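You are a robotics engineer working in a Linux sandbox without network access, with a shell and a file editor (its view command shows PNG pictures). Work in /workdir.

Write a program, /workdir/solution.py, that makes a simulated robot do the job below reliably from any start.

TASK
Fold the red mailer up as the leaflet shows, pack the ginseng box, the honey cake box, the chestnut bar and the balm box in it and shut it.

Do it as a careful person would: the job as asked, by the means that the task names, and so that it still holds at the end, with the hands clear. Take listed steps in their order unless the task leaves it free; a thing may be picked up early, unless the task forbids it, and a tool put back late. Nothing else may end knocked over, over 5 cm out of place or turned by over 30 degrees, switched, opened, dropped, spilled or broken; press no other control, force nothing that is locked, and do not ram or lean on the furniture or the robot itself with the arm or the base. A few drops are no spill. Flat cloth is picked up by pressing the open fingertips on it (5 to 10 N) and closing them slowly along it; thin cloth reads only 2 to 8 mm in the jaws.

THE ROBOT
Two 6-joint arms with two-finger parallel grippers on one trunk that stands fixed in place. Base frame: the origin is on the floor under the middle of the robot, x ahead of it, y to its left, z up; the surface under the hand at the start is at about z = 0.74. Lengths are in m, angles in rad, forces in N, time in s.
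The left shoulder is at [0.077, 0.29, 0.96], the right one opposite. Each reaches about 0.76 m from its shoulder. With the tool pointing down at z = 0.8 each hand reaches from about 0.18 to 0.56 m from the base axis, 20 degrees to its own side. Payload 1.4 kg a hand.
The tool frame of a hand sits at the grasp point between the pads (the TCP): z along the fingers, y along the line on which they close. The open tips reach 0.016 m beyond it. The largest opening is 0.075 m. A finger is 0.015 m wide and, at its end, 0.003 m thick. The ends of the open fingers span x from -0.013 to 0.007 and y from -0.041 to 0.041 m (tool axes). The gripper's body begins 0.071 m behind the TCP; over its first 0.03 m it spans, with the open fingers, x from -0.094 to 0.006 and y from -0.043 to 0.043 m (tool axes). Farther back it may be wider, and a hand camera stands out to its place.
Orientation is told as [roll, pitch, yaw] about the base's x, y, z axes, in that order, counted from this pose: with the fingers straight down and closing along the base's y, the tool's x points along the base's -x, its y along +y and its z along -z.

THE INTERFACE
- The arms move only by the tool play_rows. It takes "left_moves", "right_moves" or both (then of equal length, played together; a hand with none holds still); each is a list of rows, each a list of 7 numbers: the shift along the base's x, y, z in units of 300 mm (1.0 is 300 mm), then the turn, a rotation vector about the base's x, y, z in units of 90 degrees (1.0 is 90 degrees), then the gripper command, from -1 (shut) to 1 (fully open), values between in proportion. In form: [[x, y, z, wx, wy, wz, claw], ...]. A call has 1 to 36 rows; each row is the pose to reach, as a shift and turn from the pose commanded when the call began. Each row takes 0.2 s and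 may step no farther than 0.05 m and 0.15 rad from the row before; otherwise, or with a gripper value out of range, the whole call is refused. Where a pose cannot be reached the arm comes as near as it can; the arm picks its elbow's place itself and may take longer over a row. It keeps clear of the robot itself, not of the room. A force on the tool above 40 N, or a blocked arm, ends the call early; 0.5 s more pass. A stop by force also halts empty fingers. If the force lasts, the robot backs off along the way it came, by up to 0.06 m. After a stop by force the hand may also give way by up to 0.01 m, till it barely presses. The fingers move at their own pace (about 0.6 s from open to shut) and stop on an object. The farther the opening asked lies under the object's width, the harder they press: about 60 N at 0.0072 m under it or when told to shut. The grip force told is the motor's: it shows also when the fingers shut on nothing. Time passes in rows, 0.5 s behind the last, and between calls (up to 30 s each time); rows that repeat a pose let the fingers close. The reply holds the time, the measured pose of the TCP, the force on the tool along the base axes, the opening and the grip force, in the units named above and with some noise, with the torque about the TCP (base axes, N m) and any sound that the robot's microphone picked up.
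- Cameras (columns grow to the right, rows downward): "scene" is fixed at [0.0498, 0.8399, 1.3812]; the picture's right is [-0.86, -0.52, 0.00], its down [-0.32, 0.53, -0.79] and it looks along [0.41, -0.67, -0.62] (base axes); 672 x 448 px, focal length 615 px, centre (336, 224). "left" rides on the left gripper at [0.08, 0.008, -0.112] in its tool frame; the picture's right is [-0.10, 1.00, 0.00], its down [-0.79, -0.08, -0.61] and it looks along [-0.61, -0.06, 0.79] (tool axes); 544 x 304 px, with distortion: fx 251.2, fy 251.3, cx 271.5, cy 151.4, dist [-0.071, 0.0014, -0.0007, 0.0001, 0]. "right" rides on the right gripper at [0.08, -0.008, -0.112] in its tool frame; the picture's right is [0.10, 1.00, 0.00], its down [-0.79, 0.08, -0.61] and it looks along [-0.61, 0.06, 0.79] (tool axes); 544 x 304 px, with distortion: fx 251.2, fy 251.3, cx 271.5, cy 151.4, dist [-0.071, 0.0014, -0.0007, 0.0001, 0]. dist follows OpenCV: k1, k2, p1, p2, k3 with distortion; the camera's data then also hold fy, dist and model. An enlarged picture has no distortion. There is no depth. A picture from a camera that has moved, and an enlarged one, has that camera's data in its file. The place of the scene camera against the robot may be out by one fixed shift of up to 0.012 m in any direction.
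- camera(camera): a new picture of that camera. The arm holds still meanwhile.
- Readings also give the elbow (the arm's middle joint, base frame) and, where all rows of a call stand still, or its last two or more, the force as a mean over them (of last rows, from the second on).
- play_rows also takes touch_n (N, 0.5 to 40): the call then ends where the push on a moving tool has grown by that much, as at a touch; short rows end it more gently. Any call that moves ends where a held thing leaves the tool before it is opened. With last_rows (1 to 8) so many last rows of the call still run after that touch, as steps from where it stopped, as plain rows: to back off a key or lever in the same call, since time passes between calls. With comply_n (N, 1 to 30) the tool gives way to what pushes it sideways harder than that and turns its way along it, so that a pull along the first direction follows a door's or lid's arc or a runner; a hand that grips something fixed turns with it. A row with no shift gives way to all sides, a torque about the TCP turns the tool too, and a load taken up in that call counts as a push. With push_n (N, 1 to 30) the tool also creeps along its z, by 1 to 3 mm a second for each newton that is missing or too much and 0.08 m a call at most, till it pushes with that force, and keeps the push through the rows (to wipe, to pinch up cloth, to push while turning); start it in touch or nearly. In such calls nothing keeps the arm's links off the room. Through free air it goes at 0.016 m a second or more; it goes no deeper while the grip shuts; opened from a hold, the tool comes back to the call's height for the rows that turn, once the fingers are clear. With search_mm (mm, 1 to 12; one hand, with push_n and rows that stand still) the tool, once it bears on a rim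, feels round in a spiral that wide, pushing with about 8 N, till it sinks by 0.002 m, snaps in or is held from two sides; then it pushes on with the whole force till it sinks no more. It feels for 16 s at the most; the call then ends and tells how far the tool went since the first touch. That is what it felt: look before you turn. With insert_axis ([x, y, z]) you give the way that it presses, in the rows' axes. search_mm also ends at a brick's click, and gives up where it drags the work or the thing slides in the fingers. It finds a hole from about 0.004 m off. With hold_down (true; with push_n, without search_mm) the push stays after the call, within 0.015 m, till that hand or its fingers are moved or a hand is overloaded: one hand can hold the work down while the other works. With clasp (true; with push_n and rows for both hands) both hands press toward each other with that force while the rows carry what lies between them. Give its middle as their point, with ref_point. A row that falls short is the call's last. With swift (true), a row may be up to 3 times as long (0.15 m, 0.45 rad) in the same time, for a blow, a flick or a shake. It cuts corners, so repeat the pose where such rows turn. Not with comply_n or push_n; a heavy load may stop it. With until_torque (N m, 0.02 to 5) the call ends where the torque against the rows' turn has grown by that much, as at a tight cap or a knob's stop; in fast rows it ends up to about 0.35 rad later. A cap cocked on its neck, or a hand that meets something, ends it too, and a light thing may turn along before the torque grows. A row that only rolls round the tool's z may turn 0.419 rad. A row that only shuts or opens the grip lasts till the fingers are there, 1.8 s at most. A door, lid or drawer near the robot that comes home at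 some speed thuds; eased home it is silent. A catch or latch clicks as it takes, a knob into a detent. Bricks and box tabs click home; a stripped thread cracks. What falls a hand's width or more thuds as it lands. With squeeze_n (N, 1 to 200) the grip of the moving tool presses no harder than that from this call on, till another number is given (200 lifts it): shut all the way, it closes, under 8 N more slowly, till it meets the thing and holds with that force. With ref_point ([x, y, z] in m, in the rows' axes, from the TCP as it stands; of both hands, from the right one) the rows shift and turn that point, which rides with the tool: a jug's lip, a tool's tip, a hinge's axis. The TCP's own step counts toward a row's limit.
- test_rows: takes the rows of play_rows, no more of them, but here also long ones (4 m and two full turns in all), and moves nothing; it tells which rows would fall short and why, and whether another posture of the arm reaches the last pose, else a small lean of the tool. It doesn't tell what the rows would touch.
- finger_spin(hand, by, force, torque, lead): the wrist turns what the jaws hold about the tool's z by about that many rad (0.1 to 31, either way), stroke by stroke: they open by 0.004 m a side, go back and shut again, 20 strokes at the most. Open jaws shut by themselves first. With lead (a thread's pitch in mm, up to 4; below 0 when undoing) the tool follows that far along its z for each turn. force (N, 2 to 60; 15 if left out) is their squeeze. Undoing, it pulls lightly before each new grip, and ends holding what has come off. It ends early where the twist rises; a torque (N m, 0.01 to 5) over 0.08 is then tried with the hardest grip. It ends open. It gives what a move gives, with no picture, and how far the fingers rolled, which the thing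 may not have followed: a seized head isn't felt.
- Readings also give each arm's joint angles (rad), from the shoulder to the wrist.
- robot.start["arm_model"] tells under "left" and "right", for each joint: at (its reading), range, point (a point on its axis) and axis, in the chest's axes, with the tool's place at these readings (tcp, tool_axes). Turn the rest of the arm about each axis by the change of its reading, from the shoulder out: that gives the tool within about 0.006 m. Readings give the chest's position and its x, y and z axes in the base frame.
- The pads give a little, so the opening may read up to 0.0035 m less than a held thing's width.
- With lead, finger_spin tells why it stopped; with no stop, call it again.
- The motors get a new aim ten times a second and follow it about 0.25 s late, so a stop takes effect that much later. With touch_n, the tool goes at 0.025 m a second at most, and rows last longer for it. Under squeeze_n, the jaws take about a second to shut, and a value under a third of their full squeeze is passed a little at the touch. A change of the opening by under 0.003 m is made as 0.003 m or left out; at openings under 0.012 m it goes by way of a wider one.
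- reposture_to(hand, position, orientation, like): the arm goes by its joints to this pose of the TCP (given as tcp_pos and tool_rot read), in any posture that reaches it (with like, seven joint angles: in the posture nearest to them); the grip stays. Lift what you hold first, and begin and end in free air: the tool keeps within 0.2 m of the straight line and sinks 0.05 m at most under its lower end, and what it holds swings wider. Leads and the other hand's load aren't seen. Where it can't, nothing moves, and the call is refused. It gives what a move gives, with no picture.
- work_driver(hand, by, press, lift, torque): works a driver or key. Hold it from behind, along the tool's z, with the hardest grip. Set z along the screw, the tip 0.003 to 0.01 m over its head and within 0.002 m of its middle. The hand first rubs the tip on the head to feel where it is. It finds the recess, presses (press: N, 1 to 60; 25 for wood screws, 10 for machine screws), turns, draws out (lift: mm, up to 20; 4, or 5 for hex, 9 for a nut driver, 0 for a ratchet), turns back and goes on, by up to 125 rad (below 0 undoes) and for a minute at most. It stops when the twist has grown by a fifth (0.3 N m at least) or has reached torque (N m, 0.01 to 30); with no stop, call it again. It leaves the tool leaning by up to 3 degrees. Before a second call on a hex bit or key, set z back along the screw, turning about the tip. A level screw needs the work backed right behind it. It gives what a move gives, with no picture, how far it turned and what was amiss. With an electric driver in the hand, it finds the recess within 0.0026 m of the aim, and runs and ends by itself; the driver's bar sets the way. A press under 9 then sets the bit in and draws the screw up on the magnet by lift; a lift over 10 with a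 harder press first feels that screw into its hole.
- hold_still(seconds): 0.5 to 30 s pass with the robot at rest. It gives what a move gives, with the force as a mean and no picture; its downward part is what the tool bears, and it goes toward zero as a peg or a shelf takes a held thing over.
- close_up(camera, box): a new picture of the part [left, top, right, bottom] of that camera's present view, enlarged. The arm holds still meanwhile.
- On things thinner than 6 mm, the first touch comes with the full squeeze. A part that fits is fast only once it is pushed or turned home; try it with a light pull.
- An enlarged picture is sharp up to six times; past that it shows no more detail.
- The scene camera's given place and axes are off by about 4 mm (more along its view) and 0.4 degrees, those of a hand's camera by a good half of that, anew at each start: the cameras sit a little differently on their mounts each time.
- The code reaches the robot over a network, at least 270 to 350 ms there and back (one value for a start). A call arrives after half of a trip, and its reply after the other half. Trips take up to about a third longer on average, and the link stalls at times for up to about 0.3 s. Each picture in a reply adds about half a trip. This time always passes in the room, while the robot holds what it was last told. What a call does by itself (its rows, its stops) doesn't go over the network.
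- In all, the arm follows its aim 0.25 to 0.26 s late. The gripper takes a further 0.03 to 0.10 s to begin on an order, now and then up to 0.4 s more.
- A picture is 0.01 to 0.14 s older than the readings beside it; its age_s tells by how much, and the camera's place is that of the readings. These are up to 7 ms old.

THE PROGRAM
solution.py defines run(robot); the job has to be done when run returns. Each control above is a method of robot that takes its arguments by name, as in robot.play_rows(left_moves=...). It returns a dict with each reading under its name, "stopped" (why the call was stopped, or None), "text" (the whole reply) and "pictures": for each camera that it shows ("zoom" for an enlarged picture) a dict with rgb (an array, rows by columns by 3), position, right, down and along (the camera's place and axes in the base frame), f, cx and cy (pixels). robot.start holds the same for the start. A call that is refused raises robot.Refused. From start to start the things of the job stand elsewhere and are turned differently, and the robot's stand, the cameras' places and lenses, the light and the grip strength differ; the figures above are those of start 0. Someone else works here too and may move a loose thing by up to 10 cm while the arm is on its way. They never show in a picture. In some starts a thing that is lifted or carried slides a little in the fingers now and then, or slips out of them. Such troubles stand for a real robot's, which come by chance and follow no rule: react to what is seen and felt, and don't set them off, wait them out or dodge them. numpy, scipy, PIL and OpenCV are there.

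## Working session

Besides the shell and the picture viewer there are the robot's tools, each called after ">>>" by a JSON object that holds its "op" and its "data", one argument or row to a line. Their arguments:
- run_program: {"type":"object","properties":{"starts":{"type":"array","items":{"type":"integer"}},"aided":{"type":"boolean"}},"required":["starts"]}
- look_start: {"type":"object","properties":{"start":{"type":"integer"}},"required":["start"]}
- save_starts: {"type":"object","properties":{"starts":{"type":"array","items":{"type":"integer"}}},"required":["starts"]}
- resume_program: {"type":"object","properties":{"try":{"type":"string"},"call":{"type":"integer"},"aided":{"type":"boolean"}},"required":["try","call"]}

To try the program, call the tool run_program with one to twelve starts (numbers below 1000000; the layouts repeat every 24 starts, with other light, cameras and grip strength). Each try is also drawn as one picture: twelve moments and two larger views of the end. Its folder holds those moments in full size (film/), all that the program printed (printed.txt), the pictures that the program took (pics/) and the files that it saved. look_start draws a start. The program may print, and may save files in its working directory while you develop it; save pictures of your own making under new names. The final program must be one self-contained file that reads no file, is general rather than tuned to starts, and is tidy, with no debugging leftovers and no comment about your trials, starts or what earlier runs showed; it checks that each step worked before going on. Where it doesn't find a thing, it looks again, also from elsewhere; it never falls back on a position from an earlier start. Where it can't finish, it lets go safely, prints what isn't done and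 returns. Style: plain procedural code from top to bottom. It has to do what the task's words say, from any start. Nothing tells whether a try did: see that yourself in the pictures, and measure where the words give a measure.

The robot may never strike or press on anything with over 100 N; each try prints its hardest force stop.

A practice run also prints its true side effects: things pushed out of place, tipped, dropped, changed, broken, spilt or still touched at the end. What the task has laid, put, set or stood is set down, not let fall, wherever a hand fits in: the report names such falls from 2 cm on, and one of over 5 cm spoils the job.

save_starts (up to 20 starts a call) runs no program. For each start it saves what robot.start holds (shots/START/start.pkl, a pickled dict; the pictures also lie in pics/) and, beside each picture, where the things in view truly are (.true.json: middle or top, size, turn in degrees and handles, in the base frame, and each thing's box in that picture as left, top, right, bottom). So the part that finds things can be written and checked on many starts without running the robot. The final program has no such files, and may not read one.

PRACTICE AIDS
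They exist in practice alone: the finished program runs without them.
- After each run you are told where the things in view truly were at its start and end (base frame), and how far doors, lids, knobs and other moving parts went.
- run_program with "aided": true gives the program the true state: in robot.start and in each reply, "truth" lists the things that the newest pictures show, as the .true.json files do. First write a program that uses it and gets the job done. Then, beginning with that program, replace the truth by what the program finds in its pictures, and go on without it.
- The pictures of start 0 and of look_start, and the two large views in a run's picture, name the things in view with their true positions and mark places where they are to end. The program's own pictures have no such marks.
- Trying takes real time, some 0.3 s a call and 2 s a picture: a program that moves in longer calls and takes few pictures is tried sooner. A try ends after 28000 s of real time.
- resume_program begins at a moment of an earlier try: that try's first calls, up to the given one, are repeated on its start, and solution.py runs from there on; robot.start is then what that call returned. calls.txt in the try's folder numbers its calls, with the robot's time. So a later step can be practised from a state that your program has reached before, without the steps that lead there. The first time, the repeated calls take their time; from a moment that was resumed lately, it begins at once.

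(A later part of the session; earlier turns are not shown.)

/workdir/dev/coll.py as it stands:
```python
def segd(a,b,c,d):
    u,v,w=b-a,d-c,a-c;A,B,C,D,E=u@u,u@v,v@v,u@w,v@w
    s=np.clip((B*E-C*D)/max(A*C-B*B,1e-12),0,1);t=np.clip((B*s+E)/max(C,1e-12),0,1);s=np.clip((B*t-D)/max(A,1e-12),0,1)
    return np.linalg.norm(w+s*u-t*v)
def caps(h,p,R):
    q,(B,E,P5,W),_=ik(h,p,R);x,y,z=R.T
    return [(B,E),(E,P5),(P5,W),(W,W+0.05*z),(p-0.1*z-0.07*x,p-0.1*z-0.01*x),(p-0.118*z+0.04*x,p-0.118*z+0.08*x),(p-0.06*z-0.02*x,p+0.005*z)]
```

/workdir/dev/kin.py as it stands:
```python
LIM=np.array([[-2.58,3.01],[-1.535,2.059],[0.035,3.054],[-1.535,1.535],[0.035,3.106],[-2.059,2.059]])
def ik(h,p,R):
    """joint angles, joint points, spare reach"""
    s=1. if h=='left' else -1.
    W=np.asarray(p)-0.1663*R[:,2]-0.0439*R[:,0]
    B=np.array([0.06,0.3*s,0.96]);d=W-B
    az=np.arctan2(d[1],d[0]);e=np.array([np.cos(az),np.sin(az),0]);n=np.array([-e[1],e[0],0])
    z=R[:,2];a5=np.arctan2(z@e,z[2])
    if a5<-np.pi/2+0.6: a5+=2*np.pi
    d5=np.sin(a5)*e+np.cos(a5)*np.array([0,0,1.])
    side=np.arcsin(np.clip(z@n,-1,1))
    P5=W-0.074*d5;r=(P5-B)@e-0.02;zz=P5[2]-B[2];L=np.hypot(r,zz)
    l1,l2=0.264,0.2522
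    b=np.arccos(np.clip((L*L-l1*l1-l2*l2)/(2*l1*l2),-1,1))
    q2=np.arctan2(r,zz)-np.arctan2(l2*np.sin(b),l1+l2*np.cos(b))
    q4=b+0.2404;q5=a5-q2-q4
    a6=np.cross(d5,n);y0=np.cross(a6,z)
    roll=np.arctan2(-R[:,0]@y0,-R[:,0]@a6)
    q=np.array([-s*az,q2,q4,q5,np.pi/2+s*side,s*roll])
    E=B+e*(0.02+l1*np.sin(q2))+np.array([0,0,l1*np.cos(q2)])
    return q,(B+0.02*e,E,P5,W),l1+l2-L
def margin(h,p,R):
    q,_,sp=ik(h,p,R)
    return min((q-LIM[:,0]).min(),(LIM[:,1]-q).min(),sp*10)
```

```bash
cd /workdir && cat src/40_pack.py src/50_shut.py src/90_run.py; cat b.sh dev/full.py dev/harness.py; cat tmp/sub.py tmp/g.sh
```

```text
# ---------------------------------------------------------------- packing

# The items lie side by side across the base: u where each is lowered, u where it is left, and the tilt that clears the side wall.
SLOTS = {'honey cake box': (-14, -14, 0), 'ginseng box': (-69, -64, 13), 'balm box': (40, 32, 0), 'chestnut bar': (75, 68, -14)}


def stand_by(hand):
    """The waypoint beside the mailer from which a hand watches it."""
    return at((SIDE[hand] * 235, -20, 170), leaning(hand, 25, 0, 90), 75)


def is_inside(name, hand):
    """Looks down into the mailer for an item."""
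    travel(**{hand: [at((SIDE[hand] * 60, -20, 140), leaning(hand, 0, 0, 90), 75)]})
    shares = table_map([picture(hand)], 0.021)
    inside = (np.abs(local(GROUND)[..., :2]) < (98, 62)).all(-1)
    area = shares[name][inside].sum() * (CELL * 1000) ** 2 / np.prod(SIZES[name][:2])
    dbg_plan('inside', name, area)
    return area > 0.2


def put_in(name, hand, place):
    """Carries a gripped item to its slot and sets it down there; False if it slipped out on the way."""
    lowered, final, tilt = SLOTS[name]

    def inside(u, z, v=2, tilt=tilt):
        return at((u, v, z), turn(S.axes @ (0, np.radians(tilt), 0)) @ leaning(hand, 0, 28, 0))

    carried = (go(hand, over(place, 30, 28), inside(SIDE[hand] * 205, 34, -20, 0), inside(SIDE[hand] * 175, 92, -15, 0),
                  inside(lowered, 92, -5), inside(lowered, 85), step=35, carrying=True)
               and S.gap[hand] > 20 and go(hand, inside(lowered, 38), step=20, carrying=True))
    dbg('carried', hand)
    if not carried or S.gap[hand] < 20:
        go(hand, by((0, 0, max(0, 110 - tip(hand)[2])), hand), squeeze_n=200)
        return False
    level = touch_down(hand, depth=2)
    dbg('floor', hand)
    go(hand, inside(lowered, level + 2), inside(final, level + 1, tilt=tilt * 0.7), step=3, rest=1)
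    jaws(hand, S.gap[hand] + 5, rest=2, squeeze_n=200)
    go(hand, inside(final, level + 22, tilt=tilt * 0.7), step=8)
    go(hand, inside(final, 110, -10, tilt * 0.7))
    return True


def pack(name):
    for attempt in range(4):
        hand = hand_for(name)
        set_aside(name, free_space([(frame(), [rectangle(330, 220)])]))
        place = packing_grip(hand, S.items[name])[0]
        if take(name, place, 28, spare=22 - 10 * (attempt % 2)):
            put_in(name, hand, place)
            packed = is_inside(name, hand)
            dbg_items()
            travel(**{hand: [stand_by(hand)]})
            if packed:
                del S.items[name]
                return
    raise Failed(f'the {name} could not be packed')


def pack_all():
    travel(**{hand: [by((0, -20, 45), hand), stand_by(hand)] for hand in HANDS})
    for name in SLOTS:
        look('back', 'lid')
        pack(name)


# ---------------------------------------------------------------- shutting

def fold_wing(hand, most=160):
    """Sweeps a wing of the upright lid round, so far that it springs back square."""
    side = SIDE[hand]
    leans = {-25: (60, 13, 12), 0: (65, 15, 14), 45: (62, 18, 14), 90: (53, 23, 4), 125: (27, 55, 2), 165: (24, 58, 0)}

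    def sweep(angle, z=123, behind=7):
        radius = np.interp(angle, (0, 90, 160), (46, 37, 42))
        point = (side * (97.5 + radius * cos(angle) + behind * sin(angle)), 67.5 - radius * sin(angle) + behind * cos(angle) - 7 * cos(angle), z)
        lean = [np.interp(angle, list(leans), values) for values in zip(*leans.values())]
        return at(point, leaning(hand, *lean), 0)

    axes = sweep(-25)[1]
    go(hand, *[at((side * u, v, 132), axes, 0) for u, v in ((205, 20), (190, 105), (140, 102))])
    go(hand, *[sweep(angle) for angle in (0, 15, 30, 45, 60, 75, 90, 105, 122)], step=10)
    follow(hand, [sweep(angle) for angle in (140, most - 3, most)], step=10)
    wait(8)
    dbg('held', hand)
    go(hand, *[sweep(angle) for angle in (135, 110, 95, 80, 65)], step=20)
    go(hand, at((side * 185, -10, 140), sweep(65)[1]))
    S.folds[hand + ' wing'] = 90
    look('lid', hand + ' wing')


def bend_flap(hand):
    """Pinches the tuck flap and turns it about its crease."""

    def grip(angle, gap=None, radius=24):
        axes = turn(S.axes[:, 0] * np.radians(angle)) @ leaning(hand, 55, 0, 90)
        return at((SIDE[hand] * 58, 67 - radius * sin(angle), 194 + radius * cos(angle)), axes, gap)

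    go(hand, at((SIDE[hand] * 170, 0, 215), grip(0)[1], 50), at((SIDE[hand] * 125, 67, 232), grip(0)[1]))
    go(hand, grip(0), step=25)
    jaws(hand, 0, rest=2, squeeze_n=25)
    dbg('pinched', hand)
    go(hand, *[grip(angle) for angle in (13, 26, 39, 52, 65, 78)], swing=0.08, rest=1)
    dbg('bent', hand)
    wait(8)
    go(hand, grip(60), grip(45), swing=0.1)
    jaws(hand, 40, rest=1, squeeze_n=200)
    dbg('let go', hand)
    go(hand, grip(45, radius=90))
    S.folds['flap'] = 45
    look('lid', 'flap')


def on_panel(name, u, v, lid, flap, off=0):
    """A point on (or off) the outside of the lid or the flap, and the way into the card there."""
    axes, shift = panel_poses({'back': S.folds['back'], 'lid': lid + 90 - S.folds['back'], 'flap': flap})[name]
    return axes @ (u, v, -off) + shift + (0, -1.5, 0), axes[:, 2]


def shut_lid():
    """Brings the lid down with open jaws astride its front crease, which keep the flap bent till it is behind the front wall."""
    u, prop, corner = 28, leaning('right', 54, -11, 0), np.array([0, 0, 2.5])
    stop = np.array([u + 10, 74, 42])

    def lean(back, out=24):
        return turn(S.axes[:, 0] * np.radians(back)) @ leaning('left', out, 0, 90)

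    def astride(lid, flap, spare=0, off=0):
        axes = lean(*[np.interp(lid + flap, (45, 120, 140, 180), values) for values in ((22, 6, 6, 27), (36, 25, 24, 24))])
        point, (crease, inward) = on_panel('flap', u, 295, lid, flap, off)[0], on_panel('lid', u, 259, lid, flap)
        gap = min(75, (crease - point) @ inward / (axes[:, 1] @ S.axes @ inward) + spare)
        return at(point + corner + (0, max(0, tip('right')[1] - stop[1]), 0), axes, gap, -1)

    def steer(*stages):
        for stage in stages:
            for _ in range(3):
                position, axes, gap = astride(*stage)
                tilted = turn(rotvec(S.aim['left'][1] @ S.rot['left'].T)) @ axes
                beyond = S.axes @ np.clip(lag('left') * (0, 1, 1), -40, 40) / 1000
                go('left', (position + TIP * (axes[:, 2] - tilted[:, 2]) + beyond, tilted, gap), step=8)
                dbg(f'{stage}', *HANDS)
                if np.linalg.norm((local(astride(*stage)[0]) - local(S.pos['left']))[1:]) < 4:
                    break

    lid, flap = S.folds['lid'] + S.folds['back'] - 90, S.folds['flap']
    travel(left=[astride(lid, flap, 99, 60), astride(lid, flap, 99, 14)],
           right=[at((190, 30, 90), prop, 0), at((150, 90, 60), prop), at(stop + (0, 14, 0), prop)])
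    move(left=[astride(lid, flap, 99)], right=[at(stop, prop)], step=8)
    stages = (10, 54, 99), (21, 66, 99), (31, 78, 20), (38, 90, 8), (43, 102, 2), (48, 112), (55, 116), (62, 116), (67, 114), (71, 111)
    steer(*[stage for stage in stages if stage[0] + stage[1] > lid + flap])
    S.origin = world((0, max(0, tip('right')[1] - stop[1]), 0))
    spot = 129.5 + np.linalg.norm((tip('left', 1) - on_panel('lid', u, 129.5, 0, 0)[0])[1:])

    def on_lid(lid, newtons=3):
        point, inward = on_panel('lid', u, spot, lid, 90)
        return strained('left', at(point + corner, lean(8), 75, 1), inward * newtons)

    move(left=[on_lid(72)], right=[(S.pos['right'] + S.axes @ (0, 0.003, 0), S.rot['right'], None)], step=6, rest=1)
    dbg('eased', *HANDS)
    go('left', *[on_lid(lid, 4) for lid in (77, 82, 86, 90)], step=4, rest=1)
    dbg('down', 'left')
    if tip('left', 1)[2] < 82:
        for newtons in (8, 14):
            push('left', (0, 0, -newtons), rounds=3)
        wait(15)
        dbg('pressed', 'left')
    lift_off('left', height=130)
    go('right', by((0, 14, 0), 'right'), at((150, 90, 60), prop), at((190, 30, 120), prop))
    travel(left=[by((-100, -20, 0), 'left'), stand_by('left')], right=[stand_by('right')])
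    S.folds.update(lid=90, flap=90)
    look('lid', 'flap')


def fold_wings_and_flap():
    for hand in reversed(HANDS):
        travel(**{hand: [at((SIDE[hand] * 205, 20, 132), leaning(hand, 60, 13, 12), 0)]})
        hold_front(OTHER[hand], S.places['lid'])
        for most in (160, 166):
            fold_wing(hand, most)
            if S.folds[hand + ' wing'] > 79:
                break
        else:
            raise Failed(f'the {hand} wing of the lid does not stay bent')
        if hand == 'left':
            bend_flap(hand)
        let_go_front(OTHER[hand])


def shut():
    travel(right=[at((210, -20, 150), leaning('right', 30, 0, 0), 0)])
    look('lid', 'flap')
    for _ in range(3):
        shut_lid()
        if S.folds['lid'] > 80:
            return
    raise Failed('the lid does not stay shut')


# ---------------------------------------------------------------- the job

def get_ready():
    survey()
    choose_places()
    make_room()
    lay_straight()


def withdraw():
    """Opens the hands and takes them up and out to the sides."""
    S.pressing = {}
    move(**{hand: [(S.pos[hand], S.rot[hand], max(S.gap[hand], 20) + 8 if S.gap[hand] < 65 else 75)] for hand in HANDS}, rest=2, squeeze_n=200)
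    move(**{hand: [(S.pos[hand] * (1, 1, 0) + max(S.pos[hand][2], 0.92) * UP, None, None)] for hand in HANDS}, step=20)
    move(**{hand: [(np.array([0.3, -0.36 * SIDE[hand], 0.98]), DOWN, 75)] for hand in HANDS})


def start(robot):
    S.robot = robot
    note(robot.start)
    for hand in HANDS:
        S.sent[hand], S.aim[hand] = S.read[hand], (S.pos[hand], S.rot[hand], S.gap[hand])


STEPS = (('laying the blank straight', get_ready), ('raising the front and back walls', raise_walls), ('folding the ears in', fold_ears),
         ('folding and locking the side walls', fold_sides), ('packing the items', pack_all),
         ('folding the wings and the tuck flap', fold_wings_and_flap), ('shutting the lid', shut))


def run(robot):
    start(robot)
    for number, (_, step) in enumerate(STEPS):
        try:
            step()
        except (Failed, robot.Refused) as trouble:
            print(f'Stopped: {trouble}. Not done:', ', '.join(name for name, _ in STEPS[number:]))
            break
    else:
        print('The mailer is folded, packed and shut.')
    withdraw()
#!/bin/bash
# build solution.py from src + harness + experiment, then dry-run it (always!): ./b.sh dev/rN.py layouts...
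cd /workdir; f=$1; shift; cat src/*.py dev/harness.py dev/which.py "$f" > solution.py; python3 -m py_compile solution.py && python3 dev/mock.py "$@" 2>&1 | tail -${N:-40}


# ---------------- dev harness
import pickle,builtins,time
np.set_printoptions(precision=1,suppress=True,linewidth=200)
_LOG=open('log.txt','w')
def print(*a): builtins.print(*a,file=_LOG);_LOG.flush()
S.truth={};S.n=0
_note=note
def note(r):
    for t in r.get('truth',[]): S.truth[t['name']]=t
    if r.get('stopped') and 'changed by as much' not in r['stopped']: print('   !!',r['stopped'][:140])
    for l in r.get('text','').split('\n'):
        if 'out of reach' in l or any(w in l.lower() for w in('sound','heard','click','microph')): print('   !!',l.replace('out of reach, approached as far as the arm can: ','OOR ')[:140])
    return _note(r)
S.T=np.zeros(3);S.Tc=np.zeros(2)
def to_cal(x,y,yaw): return np.r_[S.Tc+yawed(S.T[2])[:2,:2]@((x,y)-S.Tc)+S.T[:2],yaw+S.T[2]]
def true_place(): m=S.truth['red mailer'];return to_cal(*m['centre'][:2],m['yaw'])
def true_frame(): set_frame(*true_place())
def tie():
    m=S.truth['red mailer'];S.Tc=np.array(m['centre'][:2]);S.T=frame()-(*S.Tc,m['yaw']);print('tie',S.T*(1e3,1e3,1),*[np.degrees(S.errors[h][:6]) for h in HANDS])
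def now(n): return 0 if mocked() else S.truth['red mailer '+n]['now']
def ang():
    t={x['name']:x for x in S.reply.get('truth',[])};m=S.truth['red mailer']
    return ' '.join(f"{''.join(w[0] for w in n.split()[2:])}={x['now']:.0f}" for n,x in sorted(t.items()) if 'now' in x and abs(x['now'])>0.9)+f" |M{np.round(local(np.r_[true_place()[:2],m['centre'][2]]),0)} {true_place()[2]-frame()[2]:.0f}"+(f" tilt{m['tilt']}" if m['tilt'] else '')
def dbg(tag,*hs):
    print(f"{tag} #{0 if mocked() else S.robot.n}",' '.join(f"{h[0]}{np.round(tip(h))} lag{np.round(lag(h))} F{np.round(S.axes.T@S.force[h],1)}"+(f" o{S.gap[h]:.1f}" if S.gap[h]>1 else '')+(f" g{S.reply[h+'_finger_force']:.0f} T{S.reply[h+'_torque'][0]:.2f}" if S.gap[h]>1 and S.reply.get(h+'_finger_force',0)>3 else '') for h in hs).replace('. ',' ').replace('.]',']').replace('  ',' '),ang())
def proj(c,P):
    d=np.asarray(P,float)-c['position'];z=d@c['along'];return c['cx']+c['f']*(d@c['right'])/z,c['cy']+c['f']*(d@c['down'])/z
def keep(tag,r,key):
    for t in r.get('truth',[]): S.truth[t['name']]=t
    S.reply=dict(S.reply,truth=r.get('truth',[]))
    S.n+=1;pic=r['pictures'][key]
    if replaying(): return pic
    pickle.dump(dict(tag=tag,pic=pic,p=dict(S.pos),R=dict(S.rot),o=dict(S.gap),truth=dict(S.truth)),open(f'k{S.n:03d}_{tag}.pkl','wb'))
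    return pic
def snap(tag,point=None,w=0.55,cam='scene'):
    if mocked(): return
    if point is None or cam!='scene' or not hasattr(S,'scene'):
        pic=keep(tag,S.robot.camera(camera=cam),cam)
        if cam=='scene': S.scene=pic
        return
    P=world(point);u,v=proj(S.scene,P);s=w*S.scene['f']/np.linalg.norm(P-S.scene['position'])
    keep(tag,S.robot.close_up(camera='scene',box=[int(x) for x in(max(0,u-s/2),max(0,v-s/3),min(672,u+s/2),min(448,v+s/3))]),'zoom')
def picture(camera):
    r=S.robot.camera(camera=camera);pic=r['pictures'][camera]
    for t in r.get('truth',[]): S.truth[t['name']]=t
    S.n+=1;v=as_view(camera,pic)
    if camera=='scene': S.scene=pic
    if not replaying(): pickle.dump(dict(tag='%d'%S.robot.n,view={k:x for k,x in v.items() if k not in('red','clear','small')},pos=dict(S.pos),rot=dict(S.rot),pic=pic,errors=S.errors,frame=frame(),folds=dict(S.folds),truth=dict(S.truth),place=true_place(),gap=dict(S.gap)),open(f'v{S.robot.n:03d}_{camera}.pkl','wb'))
    return v
LONG={'outer':'outer wall','top':'wall top','inner':'inner wall','front':'front wall','back':'back wall','wing':'lid wing','flap':'tuck flap'}
def tname(n): return 'red mailer '+' '.join(n.split()[:-1]+[LONG.get(n.split()[-1],n.split()[-1])])
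_look=look
def look(*loose):
    if mocked(): return
    q=_look(*loose);dbg_look('look %.2f'%q,*loose);return q
def dbg_look(tag,*loose):
    if mocked(): return
    e=(frame()-true_place())*(1e3,1e3,1);e[2]=apart(e[2],0)
    print(f'{tag} #{S.robot.n} t{S.reply.get("t",0):.0f} err',e,' '.join(f"{n}={S.folds[n]:.0f}/{S.truth.get(tname(n),{}).get('now',-99):.0f}" for n in loose),'LOOK OFF' if np.hypot(*e[:2])>6 or abs(e[2])>2.5 else '')
def item_place(name): t=S.truth[name];return to_cal(*t['centre'][:2],t['yaw'])
def dbg_item(name,score,step,place):
    if mocked(): return
    t=item_place(name);print(f'sight #{S.robot.n} {name[:4]} {score:.2f} {step:.2f} at',place*(1e3,1e3,1),'err',np.r_[(place-t)[:2]@yawed(t[2])[:2,:2]*1e3,apart(place[2],t[2],180)],f"z{S.truth[name]['centre'][2]*1e3-740:.0f} tilt{S.truth[name]['tilt']}")
def dbg_plan(*a): print('plan',*[np.round(x*(1e3,1e3,1)) if isinstance(x,np.ndarray) and x.dtype==float else round(x,2) if isinstance(x,float) else x for x in a])
def dbg_items():
    if mocked(): return
    print('   items',' '.join(f"{n[:4]}{np.round(local(np.r_[item_place(n)[:2],S.truth[n]['centre'][2]]))} y{(item_place(n)[2]-frame()[2])%180-90:.0f} t{S.truth[n]['tilt']}" for n in SLOTS))
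def mocked(): return type(S.robot).__name__=='Mock'
import glob,os,json
class Proxy:
    """records replies; on a resumed try serves the recorded ones first"""
    def __init__(s,robot,n=0):
        s.r=robot;s.Refused=robot.Refused;s.old=[];s.start=robot.start;s.f=open('rec.pkl','wb');s.i=open('rec.idx','w');s.n=n
        if robot.start.get('t',0)>0.05 and not n:
            key=s.key(robot.start);best=None
            for d in sorted(glob.glob('/workdir/runs/*/rec.idx'),reverse=True)[:150]:
                for n,l in enumerate(open(d)):
                    k=json.loads(l)
                    if n and abs(k[0]-key[0])<0.6 and len(k)==len(key):
                        e=np.abs(np.subtract(k,key)[1:]).max()+.001*abs(k[0]-key[0])
                        if best is None or e<best[0]-1e-9: best=e,d,n
            assert best[0]<.002,best
            f=open(best[1][:-3]+'pkl','rb');recs=[pickle.load(f) for _ in range(best[2]+1)]
            builtins.print('resumed',best,file=_LOG);s.start=recs[0][1];s.old=recs[1:]
        s.put('start',s.start)
    def key(s,r): return [r.get('t',0)]+[float(x) for h in HANDS for x in r.get(h+'_tcp_pos',[])]
    def put(s,name,r):
        pickle.dump((name,r),s.f);s.f.flush();s.i.write(json.dumps(s.key(r))+'\n');s.i.flush()
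    def __getattr__(s,name):
        def call(**k):
            if s.old:
                n,r=s.old.pop(0)
                if n!=name: builtins.print('REPLAY MISMATCH',s.n,n,name,file=_LOG)
            else: r=getattr(s.r,name)(**k)
            s.n+=1;s.put(name,r);return r
        return call
_start=start
def start(robot): _start(robot if type(robot).__name__=='Mock' else Proxy(robot))
def replaying(): return not mocked() and len(S.robot.old)>0
_print=print
def print(*a):
    if not (S.robot is not None and replaying()): _print(*a)

_survey=survey
def survey():
    _survey()
    if mocked(): return
    tie();print('layout',which(),'table',np.array(S.table)*1e3,'easel',np.array(S.easel)*1e3,*[n[:4]+str(np.round((S.items[n]-item_place(n))[:2]*1e3)) for n in SIZES if n in S.truth])
_calibrate=calibrate
def calibrate(views,*a):
    f=_calibrate(views,*a)
    if a: dbg_look('recal');tie()
    return f
def stepper(name,f):
    def g():
        f();dbg('== '+f.__name__+' t%.0f'%S.reply.get('t',0))
        if not mocked() and not replaying(): pickle.dump({k:v for k,v in vars(S).items() if k[0]!='_' and k not in('robot','reply')},open(f'state_{S.robot.n}.pkl','wb'))
    return name,g
STEPS=[stepper(*s) for s in STEPS]
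def load_state(robot,run,n):
    for k,v in pickle.load(open(f'/workdir/runs/{run}/state_{n}.pkl','rb')).items(): setattr(S,k,v)
    if type(robot).__name__=='Mock':
        S.robot=robot
        for h in HANDS: robot.p[h],robot.R[h]=S.sent[h]
        note(robot.rep())
    else: S.robot=Proxy(robot,n);note(robot.start)
def sub(p,*pairs):
    p='/workdir/'+p;s=open(p).read()
    for a,b in pairs:
        assert s.count(a)==1,(p,a,s.count(a));s=s.replace(a,b)
    open(p,'w').write(s)
def swap(p,start,end,new):
    "replace from start up to (not including) end"
    p='/workdir/'+p;s=open(p).read();a=s.index(start);b=s.index(end,a+1) if end else len(s);open(p,'w').write(s[:a]+new+s[b:])
#!/bin/bash
# tmp/g.sh run 'starts' 'regex' [keep-angles regex] [width]: compact log lines
cd /workdir; for s in $2; do grep -E "$3" runs/$1*_start$s/log.txt | python3 -c "
import sys,re
keep=re.compile('^(${4:-.*})=')
for l in sys.stdin:
    w=[x for x in l.split() if not(re.match(r'^[a-z]{1,3}=-?\d+$',x) and not keep.match(x)) and not re.match(r'^(T-?\d|g\d+$)',x)]
    print('$s',' '.join(w).replace('[ ','[').replace('.]',']').replace('. ',' ')[:${5:-190}])"; done
```

```bash
cd /workdir; ls runs | grep 055; cat dev/mock.py | head -120
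```

```text
055_start0
055_start11
055_start13
055_start17
055_start18
055_start2
055_start21
055_start22
055_start4
055_start6
055_start7
055_start9
"""dry run: python3 dev/mock.py x y yaw  -> reach margins / arm gaps of solution.py per dbg tag"""
import sys,os,numpy as np
os.chdir('/workdir/tmp')
G={};exec(open('/workdir/solution.py').read(),G);K={'np':np};exec(open('/workdir/dev/kin.py').read(),K);exec(open('/workdir/dev/coll.py').read(),K)
from scipy.spatial.transform import Rotation as Rot
DOWN=np.diag([-1.,1,-1])
HP=np.array([(x,y,z) for x in(-94,6) for y in(-43,43) for z in(-55,-101)]+[(x,y,z) for x in(73,97) for y in(-20,20) for z in(-130,-106)]+[(0,-40,16),(0,40,16)])/1e3
class Mock:
    mock=1;hold={}
    class Refused(Exception): pass
    def __init__(s,x,y,yaw):
        s.p={'left':np.array([.31,.2,.97]),'right':np.array([.34,-.2,.95])};s.R={h:DOWN for h in s.p};s.o={h:.075 for h in s.p};s.t=0;s.m=(x,y,yaw);s.w={};s.start=s.rep()
    def rep(s,stop=None):
        r={'t':round(s.t),'stopped':stop,'text':'','truth':[dict(name='red mailer',centre=[*s.m[:2],.741],yaw=s.m[2],tilt=0)]}
        for h in s.p: r.update({h+'_tcp_pos':s.p[h],h+'_tool_rot':Rot.from_matrix(s.R[h]@DOWN.T).as_euler('xyz'),h+'_ft_force':np.zeros(3),h+'_opening':s.o[h],h+'_torque':np.zeros(3)})
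        return r
    def rec(s,k,v,info=''):
        if k not in s.w or v<s.w[k][0]: s.w[k]=(v,info)
    def check(s):
        C={}
        for h in s.p:
            q,_,sp=K['ik'](h,s.p[h],s.R[h]);L=K['LIM'];m=np.minimum(q-L[:,0],L[:,1]-q)
            s.rec(h[0]+'J',np.degrees(m.min()),f'j{m.argmin()+1}');s.rec(h[0]+'reach',sp*1e3);C[h]=K['caps'](h,s.p[h],s.R[h])
            if G['S'].table:
                for i,r in ((2,.055),(3,.04)): s.rec('room',(G['room'](np.array(C[h][i])).min()-r)*1e3,h[0]+str(i))
                s.rec('room',G['room'](s.p[h]+HP@s.R[h].T).min()*1e3,h[0]+'hand')
            for i,r in ((2,.066),(3,.044),(4,.04),(5,.018)):
                for P in C[h][i]: s.rec('slab',(np.hypot(max(P[0]-.161,0),max(P[2]-.876,0))-r)*1e3,h[0]+str(i))
        r=[.06,.075,.072,.046,.04,.018,.012]
        for i in range(7):
            for j in range(7): s.rec('arms',(K["segd"](*C["left"][i],*C["right"][j])-r[i]-r[j]+(.03 if max(i,j)<2 else -.022 if 5 in(i,j) else 0))*1e3,f'{i}{j}')
    def play_rows(s,touch_n=None,**k):
        b={h:(s.p[h],s.R[h]) for h in s.p};hs=[h for h in s.p if h+'_moves' in k];s.t+=.85
        for i in range(len(k[hs[0]+'_moves'])):
            s.t+=.2
            for h in hs:
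                p0,R0=s.p[h],s.R[h]
                w=np.array(k[h+'_moves'][i]);s.p[h]=b[h][0]+w[:3]*.3;s.R[h]=Rot.from_rotvec(w[3:6]*np.pi/2).as_matrix()@b[h][1];s.o[h]=max((w[6]+1)*.0375,s.hold.get(h,.0025))
                assert np.linalg.norm(s.p[h]-p0)<.05 and Rot.from_matrix(s.R[h]@R0.T).magnitude()<.149
            s.check()
            if touch_n and any((s.p[h]+.016*s.R[h][:,2])[2]-abs(s.R[h][2,1])*s.o[h]/2<.743 for h in hs): return s.rep('changed by as much')
            if touch_n and k.get('none'): pass
        if 'left_moves' in k or 1: G['S'].clicks+=1
        return s.rep()
    def hold_still(s,seconds): s.t+=seconds;return s.rep()
def dbg(tag,*h):
    R=G['S'].robot;lim=dict(lJ=8,rJ=8,lreach=15,rreach=15,slab=15,arms=22,room=12)
    bad=' '.join(f'{k}={v:.0f}{"("+i+")" if i else ""}' for k,(v,i) in R.w.items() if v<lim[k] or 'all' in sys.argv)
    if bad: print(f'  {tag}: {bad}')
    R.w={}
import pickle,time
L=pickle.load(open('/workdir/dev/layouts.pkl','rb'));S=G['S']
G['dbg']=dbg;G['print']=lambda *a:print(' ',*a) if str(a[0]).startswith(('Stop','plan')) and (a[0]!='plan' or 'plan' in sys.argv) else None
def survey():
    S.table,S.easel,S.items,S.folds=lay['table'],lay['easel'],{n:p.copy() for n,p in lay['items'].items()},{};G['set_frame'](*lay['blank']);G['high_pictures'](G['HIGH_LOOKS']);G['low_pictures'](G['LOW_LOOKS']);dbg('survey')
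_take=G['take'];_jaws=G['jaws']
def take(name,*a,**k):
    Mock.hold={G['hand_for'](name):G['SIZES'][name][1]/1e3};return _take(name,*a,**k)
_pf=G['pinch_front'];_pr=G['prise_up_front']
def free(f):
    def g(*a): Mock.hold={};return f(*a)
    return g
G.update(survey=survey,picture=lambda c:None,calibrate=lambda *a:None,match=lambda *a:None,table_map=lambda *a:None,take=take,pinch_front=free(_pf),prise_up_front=free(_pr),
  spot_item=lambda n,s:(1,S.items[n]),fit_item=lambda n,v,p:(1,p),is_inside=lambda n,h:G['travel'](**{h:[G['at']((G['SIDE'][h]*60,-20,140),G['leaning'](h,0,0,90),75)]}) or 1)
for i in [int(a) for a in sys.argv[1:] if a.isdigit() and __name__=='__main__']:
    lay=L[i];t0=time.time();S.table=None;S.pressing={};R=Mock(*lay['blank']);print('layout',i);G['run'](R);dbg('end');print('  time',round(R.t),'cpu',round(time.time()-t0),*[np.round(np.multiply(S.places[k],(1e3,1e3,1))) for k in('prising','walls')])
```

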